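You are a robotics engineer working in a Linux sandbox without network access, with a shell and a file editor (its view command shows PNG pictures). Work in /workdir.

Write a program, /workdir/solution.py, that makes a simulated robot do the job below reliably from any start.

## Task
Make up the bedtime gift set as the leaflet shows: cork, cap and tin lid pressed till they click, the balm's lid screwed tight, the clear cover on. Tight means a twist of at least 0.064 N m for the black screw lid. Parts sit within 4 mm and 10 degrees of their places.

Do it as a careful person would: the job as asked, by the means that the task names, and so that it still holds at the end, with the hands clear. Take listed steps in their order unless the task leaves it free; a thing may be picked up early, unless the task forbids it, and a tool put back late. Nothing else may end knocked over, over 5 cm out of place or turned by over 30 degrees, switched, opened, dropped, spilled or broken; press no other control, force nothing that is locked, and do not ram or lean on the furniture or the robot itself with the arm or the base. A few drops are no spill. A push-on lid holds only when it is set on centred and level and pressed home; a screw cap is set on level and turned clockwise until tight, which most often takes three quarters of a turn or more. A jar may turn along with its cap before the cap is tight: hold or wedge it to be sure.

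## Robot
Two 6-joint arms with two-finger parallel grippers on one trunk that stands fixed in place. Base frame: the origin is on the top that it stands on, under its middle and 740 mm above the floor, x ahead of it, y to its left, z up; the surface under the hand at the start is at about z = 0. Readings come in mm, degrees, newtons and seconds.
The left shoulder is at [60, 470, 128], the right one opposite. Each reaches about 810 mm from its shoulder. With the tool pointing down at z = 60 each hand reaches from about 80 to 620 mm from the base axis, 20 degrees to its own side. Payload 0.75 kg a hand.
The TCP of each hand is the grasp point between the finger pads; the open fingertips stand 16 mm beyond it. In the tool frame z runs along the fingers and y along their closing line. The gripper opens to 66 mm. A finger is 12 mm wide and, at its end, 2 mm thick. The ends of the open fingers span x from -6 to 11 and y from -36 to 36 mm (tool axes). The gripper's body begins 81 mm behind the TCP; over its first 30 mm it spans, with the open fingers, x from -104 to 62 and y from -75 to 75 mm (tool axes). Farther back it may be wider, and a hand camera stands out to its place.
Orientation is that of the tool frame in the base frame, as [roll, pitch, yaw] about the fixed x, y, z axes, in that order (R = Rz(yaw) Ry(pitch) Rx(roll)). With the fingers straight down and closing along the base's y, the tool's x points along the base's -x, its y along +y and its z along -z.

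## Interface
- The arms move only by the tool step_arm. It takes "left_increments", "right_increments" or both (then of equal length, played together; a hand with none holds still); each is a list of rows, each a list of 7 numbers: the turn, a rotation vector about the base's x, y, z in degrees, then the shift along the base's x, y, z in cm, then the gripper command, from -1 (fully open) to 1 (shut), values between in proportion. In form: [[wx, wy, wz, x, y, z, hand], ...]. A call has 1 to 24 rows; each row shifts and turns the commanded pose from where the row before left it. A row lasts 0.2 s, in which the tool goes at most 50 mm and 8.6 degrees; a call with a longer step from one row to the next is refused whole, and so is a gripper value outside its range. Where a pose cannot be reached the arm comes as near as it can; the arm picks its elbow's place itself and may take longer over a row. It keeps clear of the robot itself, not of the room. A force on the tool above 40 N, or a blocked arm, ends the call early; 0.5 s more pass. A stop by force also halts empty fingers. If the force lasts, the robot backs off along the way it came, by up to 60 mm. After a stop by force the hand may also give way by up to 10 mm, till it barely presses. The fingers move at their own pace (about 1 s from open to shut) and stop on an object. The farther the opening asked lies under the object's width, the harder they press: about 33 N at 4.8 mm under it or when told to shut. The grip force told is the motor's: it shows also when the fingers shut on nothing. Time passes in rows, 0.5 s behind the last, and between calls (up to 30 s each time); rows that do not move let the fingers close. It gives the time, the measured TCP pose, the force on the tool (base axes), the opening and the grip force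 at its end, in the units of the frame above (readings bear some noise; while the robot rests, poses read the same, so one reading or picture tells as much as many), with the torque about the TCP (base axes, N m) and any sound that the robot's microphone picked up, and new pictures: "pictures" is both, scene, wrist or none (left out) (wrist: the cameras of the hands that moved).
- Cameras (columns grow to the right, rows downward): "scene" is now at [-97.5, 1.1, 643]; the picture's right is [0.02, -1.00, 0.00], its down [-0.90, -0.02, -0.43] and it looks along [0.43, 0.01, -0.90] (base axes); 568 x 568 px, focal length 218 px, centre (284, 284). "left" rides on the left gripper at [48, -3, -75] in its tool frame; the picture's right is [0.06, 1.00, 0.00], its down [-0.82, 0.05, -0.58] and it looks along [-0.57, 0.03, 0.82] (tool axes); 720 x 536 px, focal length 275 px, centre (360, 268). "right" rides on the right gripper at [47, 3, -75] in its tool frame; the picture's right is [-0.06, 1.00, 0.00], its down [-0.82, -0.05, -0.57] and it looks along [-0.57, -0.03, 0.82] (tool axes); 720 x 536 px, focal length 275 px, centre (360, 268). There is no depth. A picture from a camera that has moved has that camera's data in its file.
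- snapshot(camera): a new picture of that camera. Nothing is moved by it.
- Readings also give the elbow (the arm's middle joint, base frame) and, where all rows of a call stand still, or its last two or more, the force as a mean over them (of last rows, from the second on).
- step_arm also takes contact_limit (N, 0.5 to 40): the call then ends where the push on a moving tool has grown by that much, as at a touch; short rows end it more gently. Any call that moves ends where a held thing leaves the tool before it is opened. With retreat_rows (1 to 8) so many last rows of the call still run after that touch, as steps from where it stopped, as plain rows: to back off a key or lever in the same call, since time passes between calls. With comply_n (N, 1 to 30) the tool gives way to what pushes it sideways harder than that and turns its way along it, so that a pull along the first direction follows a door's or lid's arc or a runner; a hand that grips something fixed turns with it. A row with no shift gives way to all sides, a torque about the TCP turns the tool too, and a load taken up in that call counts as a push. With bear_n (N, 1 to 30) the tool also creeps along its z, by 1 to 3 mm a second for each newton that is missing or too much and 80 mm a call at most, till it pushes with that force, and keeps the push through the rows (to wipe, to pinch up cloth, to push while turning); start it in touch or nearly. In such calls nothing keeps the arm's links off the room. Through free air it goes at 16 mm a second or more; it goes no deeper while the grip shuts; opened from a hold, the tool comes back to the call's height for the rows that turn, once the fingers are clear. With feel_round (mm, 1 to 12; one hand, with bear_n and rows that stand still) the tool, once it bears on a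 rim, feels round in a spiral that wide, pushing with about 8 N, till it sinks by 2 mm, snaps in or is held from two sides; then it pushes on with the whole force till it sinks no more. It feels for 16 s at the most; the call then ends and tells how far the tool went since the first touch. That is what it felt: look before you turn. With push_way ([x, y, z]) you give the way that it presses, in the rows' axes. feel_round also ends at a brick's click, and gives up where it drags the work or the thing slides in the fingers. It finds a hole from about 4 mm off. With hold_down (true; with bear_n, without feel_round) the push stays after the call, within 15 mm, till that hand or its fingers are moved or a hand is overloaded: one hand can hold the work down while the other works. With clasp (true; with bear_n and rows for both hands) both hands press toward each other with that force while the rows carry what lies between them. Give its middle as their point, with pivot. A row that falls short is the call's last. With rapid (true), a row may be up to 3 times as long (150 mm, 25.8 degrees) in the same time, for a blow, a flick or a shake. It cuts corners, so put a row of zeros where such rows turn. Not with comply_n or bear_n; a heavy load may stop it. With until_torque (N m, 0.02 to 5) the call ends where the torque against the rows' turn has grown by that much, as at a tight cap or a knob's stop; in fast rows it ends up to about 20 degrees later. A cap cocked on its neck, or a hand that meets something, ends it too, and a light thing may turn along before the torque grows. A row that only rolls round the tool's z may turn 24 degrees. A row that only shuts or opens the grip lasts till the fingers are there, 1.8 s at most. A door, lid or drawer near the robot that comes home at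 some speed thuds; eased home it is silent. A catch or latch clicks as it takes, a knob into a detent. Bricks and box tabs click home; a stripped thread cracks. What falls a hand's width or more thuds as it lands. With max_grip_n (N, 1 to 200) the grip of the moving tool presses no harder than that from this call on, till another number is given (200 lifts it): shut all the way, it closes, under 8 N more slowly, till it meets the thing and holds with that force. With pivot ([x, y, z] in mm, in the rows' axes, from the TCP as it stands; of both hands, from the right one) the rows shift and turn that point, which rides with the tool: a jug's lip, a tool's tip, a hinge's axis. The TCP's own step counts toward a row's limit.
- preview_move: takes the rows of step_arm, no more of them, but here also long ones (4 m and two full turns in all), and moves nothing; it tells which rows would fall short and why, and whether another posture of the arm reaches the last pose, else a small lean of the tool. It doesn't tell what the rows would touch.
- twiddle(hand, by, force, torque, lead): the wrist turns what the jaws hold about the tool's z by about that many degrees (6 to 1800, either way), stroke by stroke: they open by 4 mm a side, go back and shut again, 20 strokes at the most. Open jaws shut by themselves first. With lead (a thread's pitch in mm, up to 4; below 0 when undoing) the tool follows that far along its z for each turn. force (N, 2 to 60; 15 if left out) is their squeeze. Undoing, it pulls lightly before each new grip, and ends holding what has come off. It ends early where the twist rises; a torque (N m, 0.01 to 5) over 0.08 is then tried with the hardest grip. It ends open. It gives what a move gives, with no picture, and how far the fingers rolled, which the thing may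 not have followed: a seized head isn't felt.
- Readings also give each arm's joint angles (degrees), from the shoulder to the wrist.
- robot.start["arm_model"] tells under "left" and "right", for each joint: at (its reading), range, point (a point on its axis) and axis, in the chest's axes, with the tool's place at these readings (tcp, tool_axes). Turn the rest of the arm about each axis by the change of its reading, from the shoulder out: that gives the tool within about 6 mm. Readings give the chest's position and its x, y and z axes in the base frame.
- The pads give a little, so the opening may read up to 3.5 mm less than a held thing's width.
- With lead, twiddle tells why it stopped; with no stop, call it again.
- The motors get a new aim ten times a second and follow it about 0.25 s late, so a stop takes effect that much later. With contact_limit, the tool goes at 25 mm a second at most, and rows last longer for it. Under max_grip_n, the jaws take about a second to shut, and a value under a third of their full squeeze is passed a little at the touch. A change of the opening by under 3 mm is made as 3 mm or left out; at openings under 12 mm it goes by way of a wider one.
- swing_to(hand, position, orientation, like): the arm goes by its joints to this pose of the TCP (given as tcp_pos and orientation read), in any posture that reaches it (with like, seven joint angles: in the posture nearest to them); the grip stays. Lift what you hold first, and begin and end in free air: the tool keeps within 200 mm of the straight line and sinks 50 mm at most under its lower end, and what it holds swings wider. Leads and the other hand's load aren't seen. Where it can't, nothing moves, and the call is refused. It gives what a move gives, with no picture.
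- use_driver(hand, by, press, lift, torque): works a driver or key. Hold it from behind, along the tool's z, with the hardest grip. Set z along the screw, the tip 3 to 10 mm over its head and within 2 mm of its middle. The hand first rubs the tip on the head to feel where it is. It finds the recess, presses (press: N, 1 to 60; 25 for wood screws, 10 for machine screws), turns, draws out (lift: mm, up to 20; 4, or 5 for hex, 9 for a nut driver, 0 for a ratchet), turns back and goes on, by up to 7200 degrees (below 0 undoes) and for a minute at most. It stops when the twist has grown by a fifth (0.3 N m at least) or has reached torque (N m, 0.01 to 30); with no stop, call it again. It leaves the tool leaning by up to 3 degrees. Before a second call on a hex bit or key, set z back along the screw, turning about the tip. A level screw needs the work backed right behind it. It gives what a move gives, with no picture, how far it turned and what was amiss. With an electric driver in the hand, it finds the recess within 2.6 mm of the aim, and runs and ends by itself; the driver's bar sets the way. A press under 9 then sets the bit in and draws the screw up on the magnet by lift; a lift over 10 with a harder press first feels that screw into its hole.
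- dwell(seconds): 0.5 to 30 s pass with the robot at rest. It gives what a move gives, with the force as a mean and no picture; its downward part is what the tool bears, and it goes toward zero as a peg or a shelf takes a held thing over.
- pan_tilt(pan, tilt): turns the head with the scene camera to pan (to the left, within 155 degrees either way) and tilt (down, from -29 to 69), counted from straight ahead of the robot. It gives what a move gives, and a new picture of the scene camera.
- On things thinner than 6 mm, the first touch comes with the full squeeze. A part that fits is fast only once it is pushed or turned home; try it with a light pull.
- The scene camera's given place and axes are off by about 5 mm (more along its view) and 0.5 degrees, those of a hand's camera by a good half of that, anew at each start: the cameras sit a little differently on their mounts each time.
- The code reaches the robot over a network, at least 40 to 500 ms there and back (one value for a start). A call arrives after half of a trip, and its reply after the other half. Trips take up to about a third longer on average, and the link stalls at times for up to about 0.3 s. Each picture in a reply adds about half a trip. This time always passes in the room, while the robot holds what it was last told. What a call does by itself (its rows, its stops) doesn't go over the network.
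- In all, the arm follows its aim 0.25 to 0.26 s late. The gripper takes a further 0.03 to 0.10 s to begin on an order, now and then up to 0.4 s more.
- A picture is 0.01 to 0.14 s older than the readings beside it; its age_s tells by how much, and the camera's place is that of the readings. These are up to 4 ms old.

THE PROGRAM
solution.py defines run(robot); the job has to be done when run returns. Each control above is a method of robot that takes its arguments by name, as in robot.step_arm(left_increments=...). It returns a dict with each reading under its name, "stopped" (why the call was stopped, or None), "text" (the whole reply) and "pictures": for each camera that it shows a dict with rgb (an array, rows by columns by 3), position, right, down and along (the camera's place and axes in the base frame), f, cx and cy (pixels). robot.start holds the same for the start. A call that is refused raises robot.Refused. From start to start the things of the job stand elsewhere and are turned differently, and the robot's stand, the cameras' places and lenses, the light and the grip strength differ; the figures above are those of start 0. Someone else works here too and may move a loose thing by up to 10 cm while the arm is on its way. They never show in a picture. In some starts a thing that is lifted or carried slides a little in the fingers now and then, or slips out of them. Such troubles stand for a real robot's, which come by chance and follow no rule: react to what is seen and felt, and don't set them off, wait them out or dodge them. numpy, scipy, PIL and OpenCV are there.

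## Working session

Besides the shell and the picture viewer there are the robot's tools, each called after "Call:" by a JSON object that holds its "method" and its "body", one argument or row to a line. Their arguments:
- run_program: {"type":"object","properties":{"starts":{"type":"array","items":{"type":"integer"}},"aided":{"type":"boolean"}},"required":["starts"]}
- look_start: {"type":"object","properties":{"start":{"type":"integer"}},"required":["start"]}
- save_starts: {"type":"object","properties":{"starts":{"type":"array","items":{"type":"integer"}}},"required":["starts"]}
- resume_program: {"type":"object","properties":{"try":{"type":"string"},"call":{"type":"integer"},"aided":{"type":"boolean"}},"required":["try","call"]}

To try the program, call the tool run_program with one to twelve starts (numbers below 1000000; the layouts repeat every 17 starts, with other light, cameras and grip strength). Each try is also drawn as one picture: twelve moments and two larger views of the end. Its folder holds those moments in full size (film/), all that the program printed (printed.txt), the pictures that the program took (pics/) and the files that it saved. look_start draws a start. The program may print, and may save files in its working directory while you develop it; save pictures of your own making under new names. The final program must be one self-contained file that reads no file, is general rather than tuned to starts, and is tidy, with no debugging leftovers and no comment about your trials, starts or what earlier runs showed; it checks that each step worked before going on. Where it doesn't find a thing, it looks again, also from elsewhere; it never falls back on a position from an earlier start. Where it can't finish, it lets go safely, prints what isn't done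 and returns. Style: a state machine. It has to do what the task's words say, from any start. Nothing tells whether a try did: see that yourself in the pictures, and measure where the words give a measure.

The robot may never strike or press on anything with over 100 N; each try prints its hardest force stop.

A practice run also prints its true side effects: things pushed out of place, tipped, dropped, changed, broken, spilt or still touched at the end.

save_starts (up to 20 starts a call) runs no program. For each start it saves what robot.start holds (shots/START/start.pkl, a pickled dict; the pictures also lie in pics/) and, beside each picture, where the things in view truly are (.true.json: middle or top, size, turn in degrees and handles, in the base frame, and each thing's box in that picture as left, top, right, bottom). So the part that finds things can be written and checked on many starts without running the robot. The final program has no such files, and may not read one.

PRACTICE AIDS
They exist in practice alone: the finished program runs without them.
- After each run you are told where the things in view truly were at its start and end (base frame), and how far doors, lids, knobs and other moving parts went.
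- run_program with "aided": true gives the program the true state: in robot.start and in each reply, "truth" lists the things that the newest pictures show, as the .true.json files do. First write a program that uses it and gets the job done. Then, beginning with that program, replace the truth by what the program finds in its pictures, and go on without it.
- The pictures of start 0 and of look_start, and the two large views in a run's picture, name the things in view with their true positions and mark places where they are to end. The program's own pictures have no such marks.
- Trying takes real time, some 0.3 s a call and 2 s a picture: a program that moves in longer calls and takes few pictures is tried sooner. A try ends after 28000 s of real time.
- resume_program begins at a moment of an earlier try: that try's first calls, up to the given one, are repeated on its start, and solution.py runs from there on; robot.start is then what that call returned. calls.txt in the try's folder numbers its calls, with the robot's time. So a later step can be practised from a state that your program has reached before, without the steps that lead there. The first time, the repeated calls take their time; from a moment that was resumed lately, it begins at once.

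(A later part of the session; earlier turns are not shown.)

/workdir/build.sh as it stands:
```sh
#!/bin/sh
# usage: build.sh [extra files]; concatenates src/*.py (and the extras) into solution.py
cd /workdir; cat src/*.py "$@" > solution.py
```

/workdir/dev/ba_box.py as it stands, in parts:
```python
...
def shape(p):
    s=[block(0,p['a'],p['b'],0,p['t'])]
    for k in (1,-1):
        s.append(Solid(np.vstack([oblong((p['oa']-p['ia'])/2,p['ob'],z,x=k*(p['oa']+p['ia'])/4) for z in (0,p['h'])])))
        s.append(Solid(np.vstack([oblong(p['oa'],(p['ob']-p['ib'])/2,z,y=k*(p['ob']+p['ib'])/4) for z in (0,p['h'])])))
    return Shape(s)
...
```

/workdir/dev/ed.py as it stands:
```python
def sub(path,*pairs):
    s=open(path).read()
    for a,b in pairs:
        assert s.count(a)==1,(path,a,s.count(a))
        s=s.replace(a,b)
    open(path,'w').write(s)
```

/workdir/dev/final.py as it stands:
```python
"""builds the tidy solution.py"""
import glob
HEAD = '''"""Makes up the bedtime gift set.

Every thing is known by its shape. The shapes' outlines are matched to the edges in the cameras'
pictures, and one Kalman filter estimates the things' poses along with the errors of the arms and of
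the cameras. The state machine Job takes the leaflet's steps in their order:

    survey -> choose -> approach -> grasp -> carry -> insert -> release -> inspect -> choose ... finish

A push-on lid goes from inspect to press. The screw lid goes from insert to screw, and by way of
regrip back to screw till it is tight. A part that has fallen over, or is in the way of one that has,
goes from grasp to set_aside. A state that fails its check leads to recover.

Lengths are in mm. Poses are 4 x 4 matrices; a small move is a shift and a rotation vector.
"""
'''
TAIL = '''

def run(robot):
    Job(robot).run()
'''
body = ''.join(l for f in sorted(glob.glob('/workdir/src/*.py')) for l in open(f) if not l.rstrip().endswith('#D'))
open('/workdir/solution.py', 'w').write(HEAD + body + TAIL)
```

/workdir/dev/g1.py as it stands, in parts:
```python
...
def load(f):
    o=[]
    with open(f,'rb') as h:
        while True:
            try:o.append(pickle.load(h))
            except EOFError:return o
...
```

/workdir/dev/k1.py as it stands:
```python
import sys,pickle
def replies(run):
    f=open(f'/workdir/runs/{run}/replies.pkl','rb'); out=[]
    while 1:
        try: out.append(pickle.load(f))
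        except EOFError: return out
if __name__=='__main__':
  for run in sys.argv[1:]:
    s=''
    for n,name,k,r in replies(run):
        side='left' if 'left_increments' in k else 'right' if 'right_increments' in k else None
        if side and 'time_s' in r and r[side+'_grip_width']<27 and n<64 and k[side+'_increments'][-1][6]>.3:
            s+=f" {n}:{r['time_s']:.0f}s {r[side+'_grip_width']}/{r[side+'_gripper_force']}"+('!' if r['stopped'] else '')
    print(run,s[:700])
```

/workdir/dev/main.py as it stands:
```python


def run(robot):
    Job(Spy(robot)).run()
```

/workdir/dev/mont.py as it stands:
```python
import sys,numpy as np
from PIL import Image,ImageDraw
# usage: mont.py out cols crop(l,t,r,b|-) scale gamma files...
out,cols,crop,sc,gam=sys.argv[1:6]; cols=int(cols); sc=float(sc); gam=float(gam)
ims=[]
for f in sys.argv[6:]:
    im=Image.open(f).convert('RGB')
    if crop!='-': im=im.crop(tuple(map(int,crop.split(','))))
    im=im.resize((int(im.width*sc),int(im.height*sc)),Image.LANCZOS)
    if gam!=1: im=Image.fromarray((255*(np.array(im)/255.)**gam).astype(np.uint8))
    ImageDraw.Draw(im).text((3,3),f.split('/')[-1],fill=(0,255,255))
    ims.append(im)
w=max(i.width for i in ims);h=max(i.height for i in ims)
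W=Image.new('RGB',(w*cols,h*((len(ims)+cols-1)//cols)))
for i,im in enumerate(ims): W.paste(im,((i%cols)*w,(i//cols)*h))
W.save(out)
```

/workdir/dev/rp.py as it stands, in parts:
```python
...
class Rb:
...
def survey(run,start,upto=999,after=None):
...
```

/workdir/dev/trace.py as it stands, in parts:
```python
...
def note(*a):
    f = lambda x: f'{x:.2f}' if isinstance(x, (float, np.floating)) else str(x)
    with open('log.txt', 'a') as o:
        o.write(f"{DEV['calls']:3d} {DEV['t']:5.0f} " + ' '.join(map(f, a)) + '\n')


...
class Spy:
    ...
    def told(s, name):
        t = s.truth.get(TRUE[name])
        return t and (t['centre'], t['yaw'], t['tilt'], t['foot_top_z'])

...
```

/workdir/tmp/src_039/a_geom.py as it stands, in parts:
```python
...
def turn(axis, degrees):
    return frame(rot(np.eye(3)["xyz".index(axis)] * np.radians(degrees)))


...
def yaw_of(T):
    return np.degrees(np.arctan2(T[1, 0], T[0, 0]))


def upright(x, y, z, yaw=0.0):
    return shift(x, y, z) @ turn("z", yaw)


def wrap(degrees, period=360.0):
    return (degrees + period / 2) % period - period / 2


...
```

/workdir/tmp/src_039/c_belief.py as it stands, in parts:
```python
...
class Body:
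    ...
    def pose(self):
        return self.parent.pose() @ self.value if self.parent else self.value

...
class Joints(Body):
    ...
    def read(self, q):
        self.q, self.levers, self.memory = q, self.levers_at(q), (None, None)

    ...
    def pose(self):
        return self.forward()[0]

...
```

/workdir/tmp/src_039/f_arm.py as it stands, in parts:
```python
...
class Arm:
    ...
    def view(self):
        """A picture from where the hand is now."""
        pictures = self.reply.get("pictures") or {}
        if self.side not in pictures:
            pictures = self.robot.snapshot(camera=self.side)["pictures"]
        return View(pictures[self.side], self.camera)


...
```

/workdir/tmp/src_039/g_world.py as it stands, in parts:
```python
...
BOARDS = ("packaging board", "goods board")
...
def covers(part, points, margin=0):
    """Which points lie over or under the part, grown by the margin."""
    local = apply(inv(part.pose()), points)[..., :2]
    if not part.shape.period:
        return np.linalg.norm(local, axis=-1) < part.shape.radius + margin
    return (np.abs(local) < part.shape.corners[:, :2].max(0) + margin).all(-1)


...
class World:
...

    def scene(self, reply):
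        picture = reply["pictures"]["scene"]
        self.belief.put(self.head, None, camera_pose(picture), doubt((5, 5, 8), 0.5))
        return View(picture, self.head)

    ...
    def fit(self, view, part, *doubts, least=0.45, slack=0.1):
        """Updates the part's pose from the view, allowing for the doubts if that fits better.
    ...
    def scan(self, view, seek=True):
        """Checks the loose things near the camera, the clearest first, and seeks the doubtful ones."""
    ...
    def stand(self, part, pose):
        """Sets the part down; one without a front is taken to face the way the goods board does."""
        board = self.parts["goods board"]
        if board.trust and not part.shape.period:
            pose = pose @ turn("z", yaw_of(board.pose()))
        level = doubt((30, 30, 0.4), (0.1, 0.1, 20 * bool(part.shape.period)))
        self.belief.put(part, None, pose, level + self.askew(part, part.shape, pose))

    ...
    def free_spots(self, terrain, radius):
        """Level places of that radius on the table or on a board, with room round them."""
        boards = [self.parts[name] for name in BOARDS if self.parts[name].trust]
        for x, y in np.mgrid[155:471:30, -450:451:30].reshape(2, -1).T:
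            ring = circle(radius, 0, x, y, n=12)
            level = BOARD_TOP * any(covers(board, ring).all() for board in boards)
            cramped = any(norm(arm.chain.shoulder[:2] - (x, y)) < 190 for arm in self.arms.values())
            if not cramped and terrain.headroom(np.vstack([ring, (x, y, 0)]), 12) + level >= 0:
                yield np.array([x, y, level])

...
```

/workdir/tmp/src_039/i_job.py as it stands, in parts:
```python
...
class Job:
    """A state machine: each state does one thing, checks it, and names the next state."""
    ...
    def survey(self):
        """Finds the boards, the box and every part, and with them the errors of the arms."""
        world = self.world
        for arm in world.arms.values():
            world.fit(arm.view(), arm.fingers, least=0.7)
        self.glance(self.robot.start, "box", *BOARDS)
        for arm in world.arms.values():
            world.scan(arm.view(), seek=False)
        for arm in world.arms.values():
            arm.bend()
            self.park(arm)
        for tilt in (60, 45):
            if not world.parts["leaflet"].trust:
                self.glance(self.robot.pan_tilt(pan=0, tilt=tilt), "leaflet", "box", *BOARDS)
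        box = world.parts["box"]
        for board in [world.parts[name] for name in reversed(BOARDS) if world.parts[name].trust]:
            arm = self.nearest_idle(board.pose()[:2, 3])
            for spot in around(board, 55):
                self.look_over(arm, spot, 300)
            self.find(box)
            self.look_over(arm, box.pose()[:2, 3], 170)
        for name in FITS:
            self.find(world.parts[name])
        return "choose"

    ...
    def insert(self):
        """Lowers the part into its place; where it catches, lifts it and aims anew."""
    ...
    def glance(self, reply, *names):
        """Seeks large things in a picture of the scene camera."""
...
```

View /workdir/tmp/b.png

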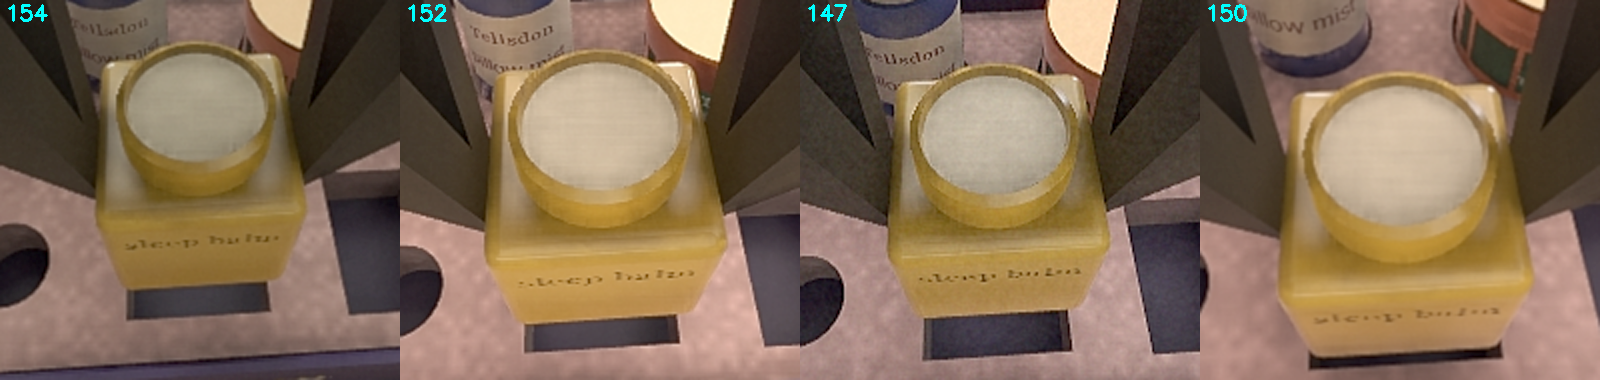

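```bash
cd /workdir && python3 - <<'E'
import glob,os,re
for s in range(144,156):
    d=f'runs/039_start{s}'
    pics={int(os.path.basename(f)[:3]) for f in glob.glob(d+'/pics/*.png')}
    L=[l.split() for l in open(d+'/calls.txt')]
    t=[0]+[float(l[1]) for l in L]
    runs=[];cur=[]
    for i,l in enumerate(L,1):
        if i in pics: 
            if len(cur)>=8: runs.append(cur)
            cur=[]
        else: cur.append((i,round(t[i]-t[i-1],1)))
    print(s,[(r[0][0],len(r)) for r in runs][-4:])
    if s in (147,150,154,152):
        for r in runs[-3:]: print('   ',r[0][0],[x for _,x in r])
E
grep -h "SCREW" runs/033_start500/log.txt | cut -c1-170 | tail -12; python3 - <<'E'
import json,glob
print(json.load(open(glob.glob('/workdir/shots/0/pics/000_scene.true.json')[0]))['things'][0])
E
```

```text
144 [(158, 9), (213, 11), (228, 18), (251, 19)]
145 [(161, 9), (215, 11), (231, 18), (253, 16)]
146 [(161, 11), (221, 11), (236, 18), (259, 14)]
147 [(150, 8), (203, 11), (218, 18), (250, 16)]
    203 [1.0, 1.0, 0.8, 1.2, 2.0, 2.4, 2.1, 1.8, 1.8, 1.6, 1.4]
    218 [1.0, 1.0, 1.0, 1.0, 1.0, 1.2, 1.4, 1.4, 5.3, 7.5, 3.1, 2.2, 1.8, 1.8, 3.1, 2.8, 2.4, 2.2]
    250 [3.4, 1.7, 1.5, 2.4, 2.2, 4.7, 3.6, 3.2, 2.1, 1.7, 1.9, 4.2, 2.6, 2.4, 2.3, 3.3]
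148 [(180, 10), (242, 11), (257, 23), (284, 17)]
149 [(174, 9), (227, 11), (242, 23), (269, 16)]
150 [(148, 9), (231, 11), (246, 18), (286, 15)]
    231 [2.1, 2.5, 2.4, 1.9, 1.3, 1.1, 0.9, 1.3, 2.1, 2.7, 2.2]
    246 [1.5, 1.5, 1.1, 1.1, 1.2, 1.1, 1.1, 1.2, 1.1, 1.3, 1.4, 2.0, 5.3, 7.6, 3.2, 2.3, 1.3, 1.1]
    286 [4.2, 3.2, 2.2, 2.0, 1.8, 4.6, 2.8, 2.3, 2.5, 2.5, 2.3, 2.4, 2.5, 2.4, 2.4]
151 [(184, 10), (245, 11), (260, 18), (282, 17)]
152 [(169, 8), (226, 10), (241, 18), (263, 16)]
    226 [1.0, 1.1, 1.1, 1.1, 1.1, 1.1, 1.1, 1.3, 1.5, 1.4]
    241 [1.9, 3.2, 2.9, 2.5, 2.6, 2.4, 1.5, 1.5, 1.5, 1.5, 2.3, 2.1, 2.9, 2.3, 5.3, 2.9, 2.3, 2.0]
    263 [2.7, 3.1, 2.3, 3.4, 2.3, 4.9, 3.5, 3.1, 2.2, 2.0, 1.9, 4.3, 2.8, 2.5, 2.4, 2.4]
153 [(130, 10), (155, 8), (207, 11), (222, 19)]
154 [(165, 8), (216, 11), (240, 18), (262, 20)]
    216 [5.6, 4.8, 2.5, 2.1, 1.8, 1.2, 1.0, 1.0, 1.0, 1.6, 1.6]
    240 [5.1, 5.8, 3.0, 2.2, 1.9, 1.8, 3.5, 2.5, 2.2, 2.6, 2.2, 1.4, 2.0, 2.0, 3.3, 2.3, 5.6, 1.9]
    262 [2.8, 2.2, 2.5, 2.9, 2.0, 3.4, 2.4, 5.7, 3.7, 2.8, 2.1, 1.9, 1.8, 4.0, 2.8, 2.4, 2.3, 2.4, 2.1, 2.4]
155 [(165, 8), (217, 11), (232, 18), (255, 15)]
202   498 SCREW 425.02 T -0.02 fr 0.08 Fz 9.60 w 32.80 ([229.0, -84.0, 50.0], 87.0, 1, [43.0, 57.0]) -77.00 -75.00
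212   522 SCREW 449.02 T 0.10 fr 0.08 Fz 12.80 w 33.00 ([229.0, -83.0, 49.0], 64.0, 0, [43.0, 56.0]) -77.00 -75.00
213   524 SCREW 473.02 T 0.08 fr 0.08 Fz 11.60 w 33.00 ([230.0, -83.0, 49.0], 40.0, 1, [43.0, 56.0]) -77.00 -75.00
214   525 SCREW 497.02 T 0.01 fr 0.08 Fz 12.40 w 33.00 ([230.0, -82.0, 49.0], 16.0, 1, [42.0, 56.0]) -77.00 -75.00
215   526 SCREW 505.02 T 0.06 fr 0.08 Fz 11.50 w 33.00 ([230.0, -82.0, 49.0], 8.0, 1, [42.0, 56.0]) -77.00 -75.00
216   527 SCREW 513.02 T 0.06 fr 0.08 Fz 11.00 w 33.00 ([230.0, -82.0, 49.0], 0.0, 1, [42.0, 56.0]) -77.00 -75.00
217   528 SCREW 521.02 T 0.06 fr 0.08 Fz 11.60 w 33.00 ([230.0, -82.0, 49.0], -8.0, 1, [42.0, 56.0]) -77.00 -75.00
218   529 SCREW 529.02 T 0.14 fr 0.08 Fz 11.50 w 33.00 ([230.0, -82.0, 49.0], -16.0, 1, [42.0, 56.0]) -77.00 -75.00
219   530 SCREW 537.02 T 0.13 fr 0.08 Fz 10.50 w 33.00 ([230.0, -82.0, 49.0], -24.0, 1, [42.0, 56.0]) -78.00 -75.00
220   531 SCREW 545.02 T 0.14 fr 0.08 Fz 6.60 w 33.00 ([230.0, -83.0, 49.0], -32.0, 1, [42.0, 56.0]) -78.00 -75.00
221   532 SCREW 553.02 T 0.40 fr 0.08 Fz 7.90 w 32.80 ([230.0, -83.0, 49.0], -33.0, 0, [42.0, 55.0]) -79.00 -75.00
222   533 SCREW held 0.38
{'name': 'purple gift box base', 'centre': [304.0, -73.0, 17.0], 'size': [218.0, 148.0, 34.0], 'yaw': -82.0, 'tilt': 0, 'foot_top_z': [0.0, 34.0], 'box': [275, 236, 345, 283]}
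```

```bash
cd /workdir && cat runs/039_start151/calls.txt | awk '{if(NR>1 && $2-p>12) print $0, $2-p; p=$2}' | head -20; ls runs/039_start151/pics/*.png | xargs -n1 basename | sed 's/.png//' | tr '\n' ' '
```

```text
9 51.5 s step_arm 14.5
000_left 000_right 000_scene 007_scene 008_right 009_right 011_right 015_left 016_left 018_left 020_left 022_left 023_left 026_left 028_left 031_left 033_left 036_left 039_left 042_right 043_right 044_right 052_right 053_right 057_right 059_right 060_right 062_right 063_right 068_right 069_right 072_right 074_right 078_right 082_right 083_right 084_right 086_right 088_right 089_right 092_right 093_right 095_right 098_right 099_right 100_right 102_right 104_right 105_right 108_right 109_right 114_right 117_right 118_right 119_right 120_right 123_right 124_right 126_right 127_right 130_right 132_right 142_right 143_right 144_right 146_right 148_right 149_right 151_right 155_right 157_right 169_right 170_right 171_right 172_right 175_right 176_right 178_right 180_right 183_right 194_right 196_right 197_right 198_right 201_right 202_right 204_right 206_right 208_right 209_right 212_right 213_right 214_right 215_right 218_right 219_right 221_right 223_right 225_right 226_right 228_right 229_right 230_right 231_right 233_right 234_right 236_right 238_right 244_right 256_right 257_right 258_right 259_right 278_right 279_right 280_right 281_right 299_right 300_right 302_right 303_right 305_right 306_right 308_right 309_right 313_right 315_right 317_right 318_right 319_right 321_right 322_right 324_right 325_right 329_right 332_right 334_left 335_left 336_left 338_left 339_left 341_left 342_left 343_left 346_left 348_left 
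```

```bash
cd /workdir && python3 - <<'E'
import glob,os,json,numpy as np
for s,a in ((153,196),(152,214)):
    d=f'runs/039_start{s}'
    pics={int(os.path.basename(f)[:3]):f for f in glob.glob(d+'/pics/*.json')}
    L=[l.split() for l in open(d+'/calls.txt')]
    print(s,len(L),max(pics))
    out=[]
    for n in sorted(pics):
        if n>=a-20:
            p=json.load(open(pics[n])); r=p['right']
            out.append('%d:(%d,%d,%d)y%d'%(n,*p['position'],np.degrees(np.arctan2(r[1],r[0]))))
    print(' '.join(out))
E
sed -n 1,12p runs/039_start153/calls.txt; cat dev/ld.py | head -40
```

```text
153 259 303
176:(223,-105,170)y94 177:(316,-324,212)y72 179:(316,-325,174)y72 180:(318,-325,139)y71 182:(318,-326,165)y71 183:(229,-158,182)y94 185:(229,-158,158)y93 186:(229,-158,158)y93 190:(230,-157,132)y93 192:(230,-157,185)y93 193:(239,-386,165)y113 194:(239,-386,130)y113 195:(241,-386,107)y112 197:(241,-386,132)y112 199:(246,-147,177)y154 201:(247,-146,148)y153 202:(247,-145,148)y153 206:(248,-144,141)y153 218:(247,-144,176)y154 219:(315,-116,175)y-104 220:(314,-114,159)y-104 221:(314,-115,138)y-104 241:(313,-113,173)y-103 242:(318,-113,174)y-103 243:(316,-113,156)y-104 244:(318,-112,134)y-104 261:(313,-113,176)y-104 262:(335,-305,221)y128 263:(335,-303,184)y128 264:(333,-304,150)y128 266:(335,-306,174)y128 267:(241,-90,195)y153 270:(239,-88,166)y152 272:(240,-89,142)y153 274:(240,-90,193)y153 275:(240,-470,220)y128 276:(241,-469,185)y128 277:(240,-469,148)y128 279:(241,-470,173)y128 280:(236,-46,189)y153 283:(238,-46,166)y153 285:(238,-47,142)y153 287:(236,-48,190)y153 289:(428,411,236)y-18 290:(426,409,204)y-19 291:(425,409,176)y-19 293:(424,409,201)y-18 294:(294,4,228)y6 297:(292,4,198)y6 298:(294,5,198)y6 300:(292,4,167)y6 303:(294,6,208)y6
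152 284 329
195:(243,-107,169)y106 196:(329,-348,212)y76 197:(330,-349,175)y75 198:(329,-348,138)y75 200:(329,-347,163)y75 202:(261,-157,183)y106 204:(263,-157,156)y105 205:(263,-157,156)y106 208:(263,-157,130)y106 210:(262,-156,180)y106 212:(255,-387,164)y80 213:(254,-389,131)y80 214:(253,-391,106)y80 217:(253,-390,129)y80 218:(262,-135,175)y151 220:(263,-135,147)y151 225:(264,-134,138)y151 236:(263,-135,175)y151 238:(334,-106,174)y-105 239:(333,-105,159)y-105 240:(334,-106,136)y-105 259:(334,-104,174)y-104 260:(335,-104,173)y-104 261:(336,-105,158)y-105 262:(337,-103,135)y-104 279:(333,-105,175)y-104 280:(335,-313,221)y110 281:(336,-315,182)y110 283:(336,-313,146)y110 285:(334,-314,170)y110 286:(234,-80,195)y136 288:(234,-77,164)y136 289:(235,-77,164)y136 296:(235,-77,137)y136 299:(236,-78,195)y136 300:(274,-506,218)y141 301:(272,-507,183)y141 302:(273,-506,146)y141 304:(272,-505,171)y140 305:(237,-46,192)y166 307:(240,-46,166)y166 308:(240,-45,166)y166 310:(239,-45,140)y166 313:(240,-49,191)y166 315:(392,339,246)y8 316:(391,338,212)y8 317:(390,338,185)y8 319:(391,338,210)y8 320:(275,-4,235)y27 322:(276,-1,213)y27 323:(276,-1,213)y27 325:(277,-1,213)y27 327:(277,-2,179)y27 329:(276,0,222)y27
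1 7.5 s swing_to
2 10.6 s step_arm
3 12.4 s step_arm
4 13.2 s swing_to
5 14.5 s pan_tilt
6 20.1 s step_arm
7 35.3 s step_arm
8 42.7 s step_arm
9 51.5 s step_arm
10 53.5 s step_arm
11 57.4 s step_arm
12 61.5 s step_arm
"""load a run's own code, checkpoints and pictures"""
import sys,pickle,json,glob,os,io,numpy as np,cv2
from k1 import replies
def code(path):
    G={'__name__':'sol'}; exec(compile(open(path).read(),path,'exec'),G); return G
class Replay:
    class Refused(Exception): pass
    def __init__(s,run):
        s.run=run; A=replies(run); s.R={n:r for n,_,_,r in A}; s.calls={n:(name,k) for n,name,k,_ in A}; s.truth={}
        files=sorted({int(os.path.basename(f).split('_')[0]) for f in glob.glob(f'/workdir/runs/{run}/pics/*.png')})[1:]
        withpic=[n for n,name,k,_ in A if name in ('snapshot','pan_tilt') or k.get('pictures','none')!='none']
        if len(files)!=len(withpic): print('picture count differs',len(files),len(withpic))
        s.file=dict(zip(withpic,files)); s.file[0]=0
    def reply(s,n):
        r=dict(s.R[n]); r['pictures']={}
        for f in glob.glob(f'/workdir/runs/{s.run}/pics/{s.file[n]:03d}_*.png') if n in s.file else []:
            p=json.load(open(f[:-3]+'json')); p['rgb']=cv2.imread(f)[...,::-1].copy(); r['pictures'][f[:-4].split('_')[-1]]=p
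        return r
def load(run,n,G=None):
    G=G or code(f'/workdir/runs/{run}/solution.py'); rb=Replay(run)
    job=G['restore'](open(f'/workdir/runs/{run}/state{n:03d}.pkl','rb').read(),rb)
    for k in ('note','trace_fit','trace_search'): G[k]=lambda *a:None
    return G,job,rb
```

```bash
cd /workdir && F=""; G=""; for s in $(seq 144 155); do f=$(ls runs/039_start$s/pics/*_left.png | sort | tail -1); cp $f tmp/e$s.png; F="$F tmp/e$s.png"; done; python3 dev/mont.py tmp/a.png 4 - 0.5 1.0 $F; P=runs/039_start151/pics; python3 dev/mont.py tmp/b.png 4 - 0.45 1.0 $P/043_right.png $P/044_right.png $P/052_right.png $P/053_right.png $P/057_right.png $P/059_right.png $P/060_right.png $P/062_right.png $P/063_right.png $P/068_right.png $P/069_right.png $P/074_right.png; python3 - <<'E'
import glob,os,json,numpy as np
pics={int(os.path.basename(f)[:3]):f for f in glob.glob('/workdir/runs/039_start151/pics/*.json')}
print(' '.join('%d:(%d,%d,%d)'%(n,*json.load(open(pics[n]))['position']) for n in sorted(pics) if n<245))
E
```

```text
0:(295,-427,413) 7:(-91,0,648) 8:(229,-396,373) 9:(340,-397,370) 11:(225,-124,243) 15:(228,274,374) 16:(334,266,375) 18:(220,7,244) 20:(203,261,157) 22:(204,262,122) 23:(203,262,94) 26:(202,262,119) 28:(225,-45,153) 31:(229,-44,130) 33:(228,-45,130) 36:(234,-46,92) 39:(230,-43,130) 42:(393,-504,208) 43:(393,-505,176) 44:(391,-506,130) 52:(392,-504,152) 53:(379,-456,228) 57:(369,-432,320) 59:(368,-431,320) 60:(399,-440,212) 62:(400,-442,179) 63:(400,-440,136) 68:(401,-439,155) 69:(284,13,181) 72:(282,10,148) 74:(282,9,153) 78:(283,9,128) 82:(284,9,192) 83:(396,-421,238) 84:(394,-421,203) 86:(394,-421,142) 88:(393,-420,166) 89:(236,-107,192) 92:(237,-110,166) 93:(237,-109,167) 95:(236,-110,140) 98:(238,-110,214) 99:(392,-342,194) 100:(392,-341,161) 102:(393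,-342,129) 104:(393,-341,150) 105:(210,-170,175) 108:(211,-169,148) 109:(211,-169,148) 114:(212,-169,123) 117:(213,-168,172) 118:(252,-296,166) 119:(254,-298,130) 120:(253,-298,108) 123:(252,-297,132) 124:(214,-167,183) 126:(214,-168,156) 127:(215,-168,156) 130:(215,-167,146) 132:(216,-169,180) 142:(216,-167,183) 143:(188,-372,177) 144:(187,-372,143) 146:(189,-374,112) 148:(189,-374,137) 149:(250,-129,220) 151:(249,-128,193) 155:(250,-126,179) 157:(253,-128,217) 169:(249,-127,221) 170:(182,-463,171) 171:(186,-462,137) 172:(184,-461,113) 175:(185,-459,138) 176:(290,-77,203) 178:(291,-77,176) 180:(292,-76,166) 183:(291,-78,199) 194:(293,-77,200) 196:(317,-431,192) 197:(317,-429,158) 198:(316,-428,128) 201:(318,-427,152) 202:(166,-72,176) 204:(166,-73,149) 206:(167,-72,150) 208:(166,-72,128) 209:(166,-72,128) 212:(166,-71,173) 213:(316,-353,211) 214:(318,-355,175) 215:(318,-353,139) 218:(318,-351,164) 219:(146,-123,183) 221:(147,-122,162) 223:(147,-121,134) 225:(150,-121,183) 226:(243,-395,162) 228:(243,-410,314) 229:(173,-456,161) 230:(174,-456,129) 231:(174,-455,106) 233:(174,-454,131) 234:(184,-134,179) 236:(186,-135,150) 238:(183,-134,150) 244:(187,-131,141)
```

View /workdir/tmp/a.png

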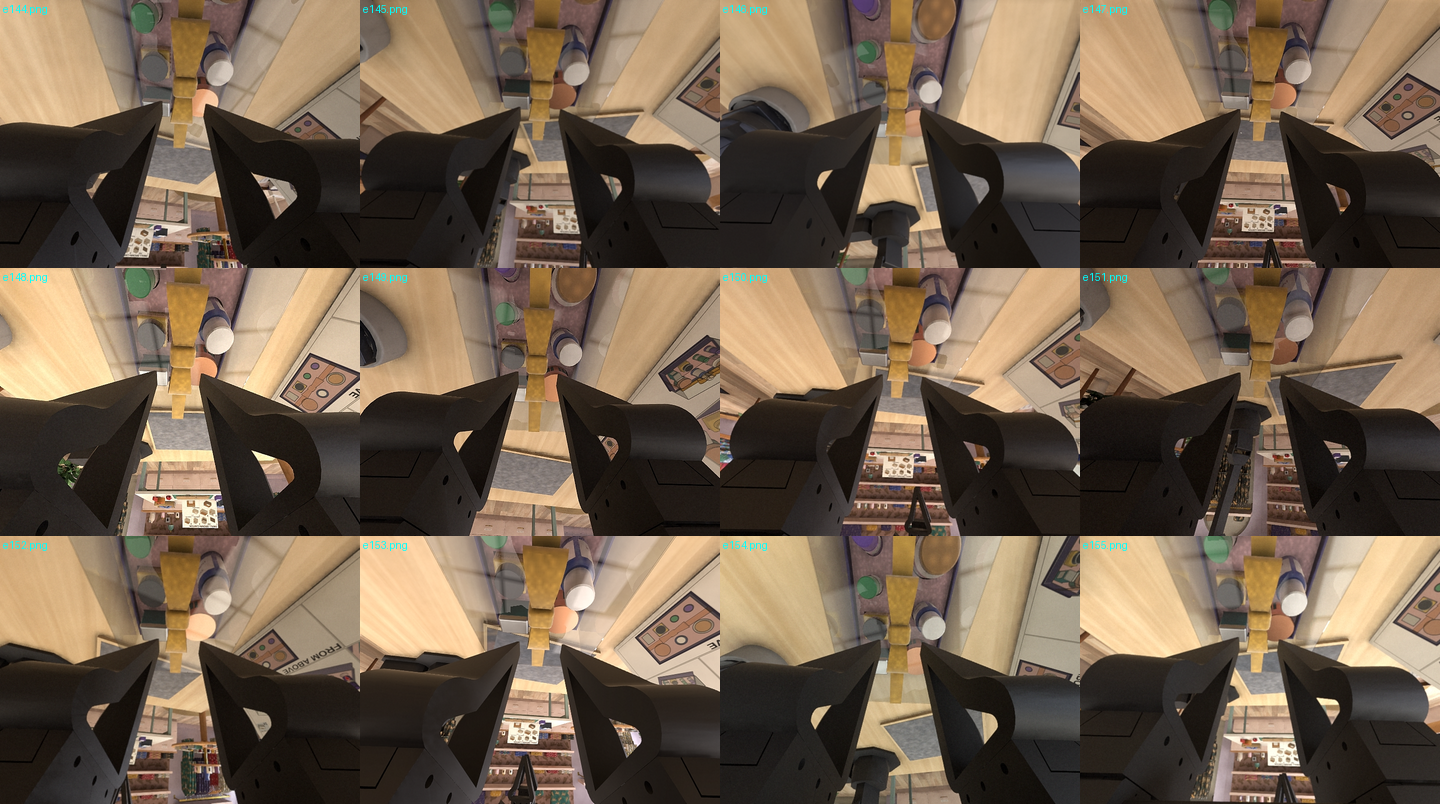

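View /workdir/tmp/b.png

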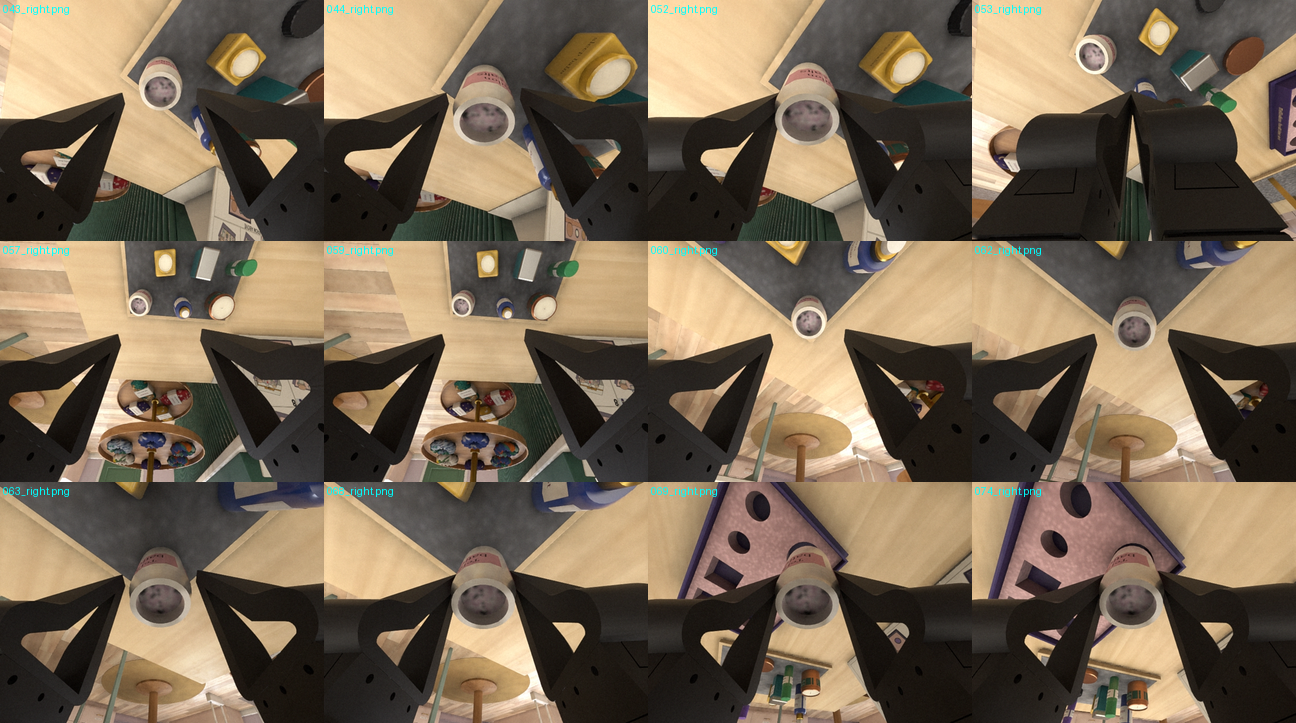

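Call:
{"method": "save_starts", "body": {
  "starts": [153,154,146,151]
}}

```text
shots/153: start.pkl, pics/000_scene.true.json, pics/000_right.true.json, pics/000_left.true.json
shots/154: start.pkl, pics/000_scene.true.json, pics/000_right.true.json, pics/000_left.true.json
shots/146: start.pkl, pics/000_scene.true.json, pics/000_right.true.json, pics/000_left.true.json
shots/151: start.pkl, pics/000_scene.true.json, pics/000_right.true.json, pics/000_left.true.json
```

```bash
cd /workdir; cat dev/off.py | head -20; cat > dev/c153.py <<'E'
exec(open('/workdir/dev/rp.py').read())
s=int(sys.argv[1]); upto=int(sys.argv[2])
def show(n,job,v):
    w=job.world
    print(n,' | '.join('%s %.2f (%d,%d) %.0f'%(k[:6],p.trust,*p.pose()[:2,3],yaw_of(p.pose())-90) for k,p in w.parts.items() if p.value is not None and (k in BOARDS or k in('salts jar','mist bottle','balm jar','purple roll-on'))))
survey(f'039_start{s}',s,upto,show)
E
sleep 20; ls shots/153; cd dev && python3 c153.py 153 19; python3 c153.py 154 18
```

```text
"""offline harness"""
import sys,glob,pickle,time,json
for f in sorted(glob.glob('/workdir/src/*.py')): exec(compile(open(f).read(),f,'exec'),globals())
np.set_printoptions(precision=2,suppress=True,linewidth=200,sign=' ')
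TRUE={'box':'purple gift box base','foam':'pink foam insert','salts jar':'bath salts jar','mist bottle':'pillow mist bottle','candle tin':'travel candle tin','purple roll-on':'purple roll-on oil','green roll-on':'green roll-on oil','balm jar':'square balm jar','tea caddy':'teal tea caddy','cork':'cork stopper','spray cap':'white spray cap','tin lid':'copper tin lid','screw lid':'black screw lid','cover':'clear gift cover'}
def tpose(truth,n):
    t=[t for t in truth if t['name']==TRUE[n]]
    if not t: return None
    t=t[0]; return upright(*t['centre'][:2],t['foot_top_z'][0],wrap(t['yaw']+90,180))
def overlay(view,items,crop=None,k=2,gam=.7):
    im=cv2.resize((255*(view.rgb/255.)**gam).astype(np.uint8),None,fx=k,fy=k,interpolation=cv2.INTER_CUBIC)
    for pts,col in items:
        for u in (pts+.5)*k-.5:
            if np.abs(u).max()<5000: cv2.circle(im,tuple(np.int32(u*16)),16,col,-1,cv2.LINE_AA,4)
    if crop: im=im[crop[1]*k:crop[3]*k,crop[0]*k:crop[2]*k]
    return np.ascontiguousarray(im[...,::-1])
pics
start.pkl
8 packag 1.10 (342,-360) -99 | goods  0.80 (259,379) -108
10 packag 1.10 (343,-362) -100 | goods  1.10 (261,380) -109
12 packag 1.40 (338,-364) -101 | goods  1.10 (261,379) -109 | mist b 0.61 (418,-383) -109 | purple 0.85 (268,-451) -109 | salts  0.66 (402,-470) -109
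16 packag 1.70 (339,-364) -101 | goods  1.10 (262,381) -110 | mist b 0.91 (419,-381) -109 | purple 1.15 (269,-445) -109 | salts  0.96 (402,-465) -109 | balm j 0.84 (344,-407) -93
17 packag 2.00 (345,-363) -100 | goods  1.10 (262,381) -109 | mist b 1.21 (425,-379) -109 | purple 1.15 (276,-444) -109 | salts  1.26 (409,-462) -109 | balm j 1.14 (351,-406) -92
19 packag 2.00 (345,-363) -100 | goods  1.10 (262,381) -109 | mist b 1.21 (425,-379) -109 | purple 1.15 (276,-444) -109 | salts  1.26 (409,-462) -109 | balm j 1.14 (351,-406) -92
7 packag 0.80 (312,333) -95 | goods  1.40 (324,-349) -82 | mist b 0.65 (422,-334) -82 | purple 0.65 (302,-443) -82 | salts  0.67 (434,-419) -82 | balm j 0.74 (360,-384) -75
8 packag 0.80 (314,334) -95 | goods  1.70 (323,-349) -82 | mist b 0.95 (422,-334) -82 | purple 0.95 (301,-443) -82 | salts  0.97 (434,-419) -82 | balm j 1.04 (360,-384) -74
10 packag 1.10 (314,335) -95 | goods  1.70 (324,-348) -82 | mist b 0.95 (422,-334) -82 | purple 0.95 (301,-442) -82 | salts  0.97 (434,-419) -82 | balm j 1.04 (360,-384) -75
14 packag 1.40 (319,334) -95 | goods  1.70 (324,-349) -83 | mist b 0.95 (423,-336) -82 | purple 0.95 (301,-443) -82 | salts  0.97 (434,-421) -82 | balm j 1.04 (361,-385) -75
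15 packag 1.70 (319,335) -95 | goods  1.70 (324,-349) -83 | mist b 0.95 (423,-336) -82 | purple 0.95 (301,-443) -82 | salts  0.97 (434,-420) -82 | balm j 1.04 (361,-385) -75
17 packag 1.70 (319,335) -95 | goods  1.70 (324,-349) -83 | mist b 0.95 (423,-336) -82 | purple 0.95 (301,-443) -82 | salts  0.97 (434,-420) -82 | balm j 1.04 (361,-385) -75
```

```bash
cd /workdir && python3 - <<'E'
import sys; sys.path.insert(0,'dev')
from ed import sub
sub('src/g_world.py',
('''    def scene(self, reply):''','''    def boards(self):
        return [self.parts[name] for name in BOARDS if self.parts[name].trust]

    def scene(self, reply):'''),
('''        """Sets the part down; one without a front is taken to face the way the goods board does."""
        board = self.parts["goods board"]
        if board.trust and not part.shape.period:
            pose = pose @ turn("z", yaw_of(board.pose()))
''','''        """Sets the part down; a round one is taken to face the near edge of the board under it."""
        for board in self.boards():
            if not part.shape.period and covers(board, pose[:3, 3], 40):
                pose = upright(*pose[:3, 3], wrap(yaw_of(board.pose()), 90))
'''),
('''        boards = [self.parts[name] for name in BOARDS if self.parts[name].trust]
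        for x, y in''','''        for x, y in'''),
('''for board in boards)''','''for board in self.boards())'''))
sub('src/i_job.py',
('''        for board in [world.parts[name] for name in reversed(BOARDS) if world.parts[name].trust]:''',
 '''        for board in reversed(world.boards()):'''))
E
grep -n "def sweep" -A48 src/e_view.py | grep -n "upright\|return\|yield"; grep -n "def fallen" -A16 src/b_shapes.py
cat > dev/bd.py <<'E'
exec(open('/workdir/dev/rp.py').read())
for s in sorted(int(os.path.basename(d)) for d in glob.glob('/workdir/shots/*'))[int(sys.argv[1])::2]:
    rb=Rb(s); job=Job(rb); w=job.world
    for arm in w.arms.values(): w.fit(arm.view(),arm.fingers,least=.7)
    job.glance(rb.start,'box',*BOARDS)
    for arm in w.arms.values(): w.scan(arm.view(),seek=False)
    p,g=(w.parts[n] for n in BOARDS)
    side=lambda b:'-' if not b.trust else 'L' if b.pose()[1,3]>120 else 'R' if b.pose()[1,3]<-150 else 'M'
    print(s,side(p)+side(g),*['%.0f'%yaw_of(b.pose()) for b in (p,g) if b.trust],flush=True)
E
cd dev; (timeout 560 python3 bd.py 0 > ../tmp/bd0.txt 2>&1 & timeout 560 python3 bd.py 1 > ../tmp/bd1.txt 2>&1; wait); cat ../tmp/bd?.txt | awk '{print $2}' | sort | uniq -c; cat ../tmp/bd?.txt | grep -v " LR " | tr '\n' ';'
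```

```text
7:200-            return sample(tint, self.project(apply(base, at[:, None] + apply(turn("z", yaw), core)))).mean(1)
18:211-                pose = base @ upright(*middle, yaw)
29:222-        return [upright(*found[i, :4]) for i in distinct(places, found[:, 4], 0.25 * shape.radius, 4)]
38:231-    return chosen
67:    def fallen(self):
68-        """The shapes that it has when it lies on a side, with its top toward x."""
69-        for yaw in (0, 90) if self.period == 180 else (0,):
70-            pose = turn("y", 90) @ turn("z", yaw)
71-            pose = shift(-self.height / 2, 0, -apply(pose, self.corners)[:, 2].min()) @ pose
72-            shape = self.mapped(pose)
73-            yield Shape(shape.solids, [shape.marks], 360, lying=pose)
74-
75-    def squashed(self, axes, scale, shear=0.0):
76-        """The shape, narrowed and sheared along the y of these axes."""
77-        return self.mapped(axes @ frame([[1, 0, 0], [shear, scale, 0], [0, 0, 1]]) @ inv(axes))
78-
79-    def hides(self, eye, points, grow):
80-        return np.any([s.crosses(eye, points, grow) for s in self.solids], axis=0)
81-
82-    def edges(self, eye, step):
83-        """Points, step radians apart, on the lines seen from eye, and the lines' ways there."""
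    117 LR
      1 R-
      1 RM
136 RM -8 9;153 R- -9;
```

```bash
cd /workdir/dev && python3 c153.py 153 19 | tail -2; python3 c153.py 154 18 | tail -1; cd .. && ./build.sh dev/trace.py dev/main.py && (for n in 153 136 5 7; do python3 dev/fake.py $n 2>&1 | tail -2 & done; wait) && python3 dev/final.py && cp solution.py tmp/final_040.py && rm -rf tmp/src_040 && cp -r src tmp/src_040 && diff tmp/final_039.py solution.py; awk 'length>120' solution.py | wc -l; grep -c "note(\|trace_\|#D\|truth\|told(" solution.py; python3 -c "exec(open('/workdir/solution.py').read()); print('loads', run)"
```

```text
17 packag 2.00 (345,-362) -100 | goods  1.10 (262,381) -109 | mist b 1.21 (424,-378) -100 | purple 1.15 (275,-443) -100 | salts  1.26 (409,-461) -100 | balm j 1.15 (350,-405) -92
19 packag 2.00 (345,-362) -100 | goods  1.10 (262,381) -109 | mist b 1.21 (424,-378) -100 | purple 1.15 (275,-443) -100 | salts  1.26 (409,-461) -100 | balm j 1.15 (350,-405) -92
17 packag 1.70 (319,335) -95 | goods  1.70 (324,-349) -83 | mist b 0.95 (423,-336) -82 | purple 0.95 (301,-443) -82 | salts  0.97 (434,-420) -82 | balm j 1.04 (361,-385) -75
The gift set is made up.
153 sim 628 cpu 12 calls 293
The gift set is made up.
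136 sim 628 cpu 12 calls 293
The gift set is made up.
5 sim 629 cpu 13 calls 294
The gift set is made up.
7 sim 626 cpu 13 calls 292
1086a1087,1089
>     def boards(self):
>         return [self.parts[name] for name in BOARDS if self.parts[name].trust]
> 
1248,1251c1251,1254
<         """Sets the part down; one without a front is taken to face the way the goods board does."""
<         board = self.parts["goods board"]
<         if board.trust and not part.shape.period:
<             pose = pose @ turn("z", yaw_of(board.pose()))
---
>         """Sets the part down; a round one is taken to face the near edge of the board under it."""
>         for board in self.boards():
>             if not part.shape.period and covers(board, pose[:3, 3], 40):
>                 pose = upright(*pose[:3, 3], wrap(yaw_of(board.pose()), 90))
1263d1265
<         boards = [self.parts[name] for name in BOARDS if self.parts[name].trust]
1266c1268
<             level = BOARD_TOP * any(covers(board, ring).all() for board in boards)
---
>             level = BOARD_TOP * any(covers(board, ring).all() for board in self.boards())
1609c1611
<         for board in [world.parts[name] for name in reversed(BOARDS) if world.parts[name].trust]:
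---
>         for board in reversed(world.boards()):
0
0
loads <function run at 0x7f5eec32b100>
```

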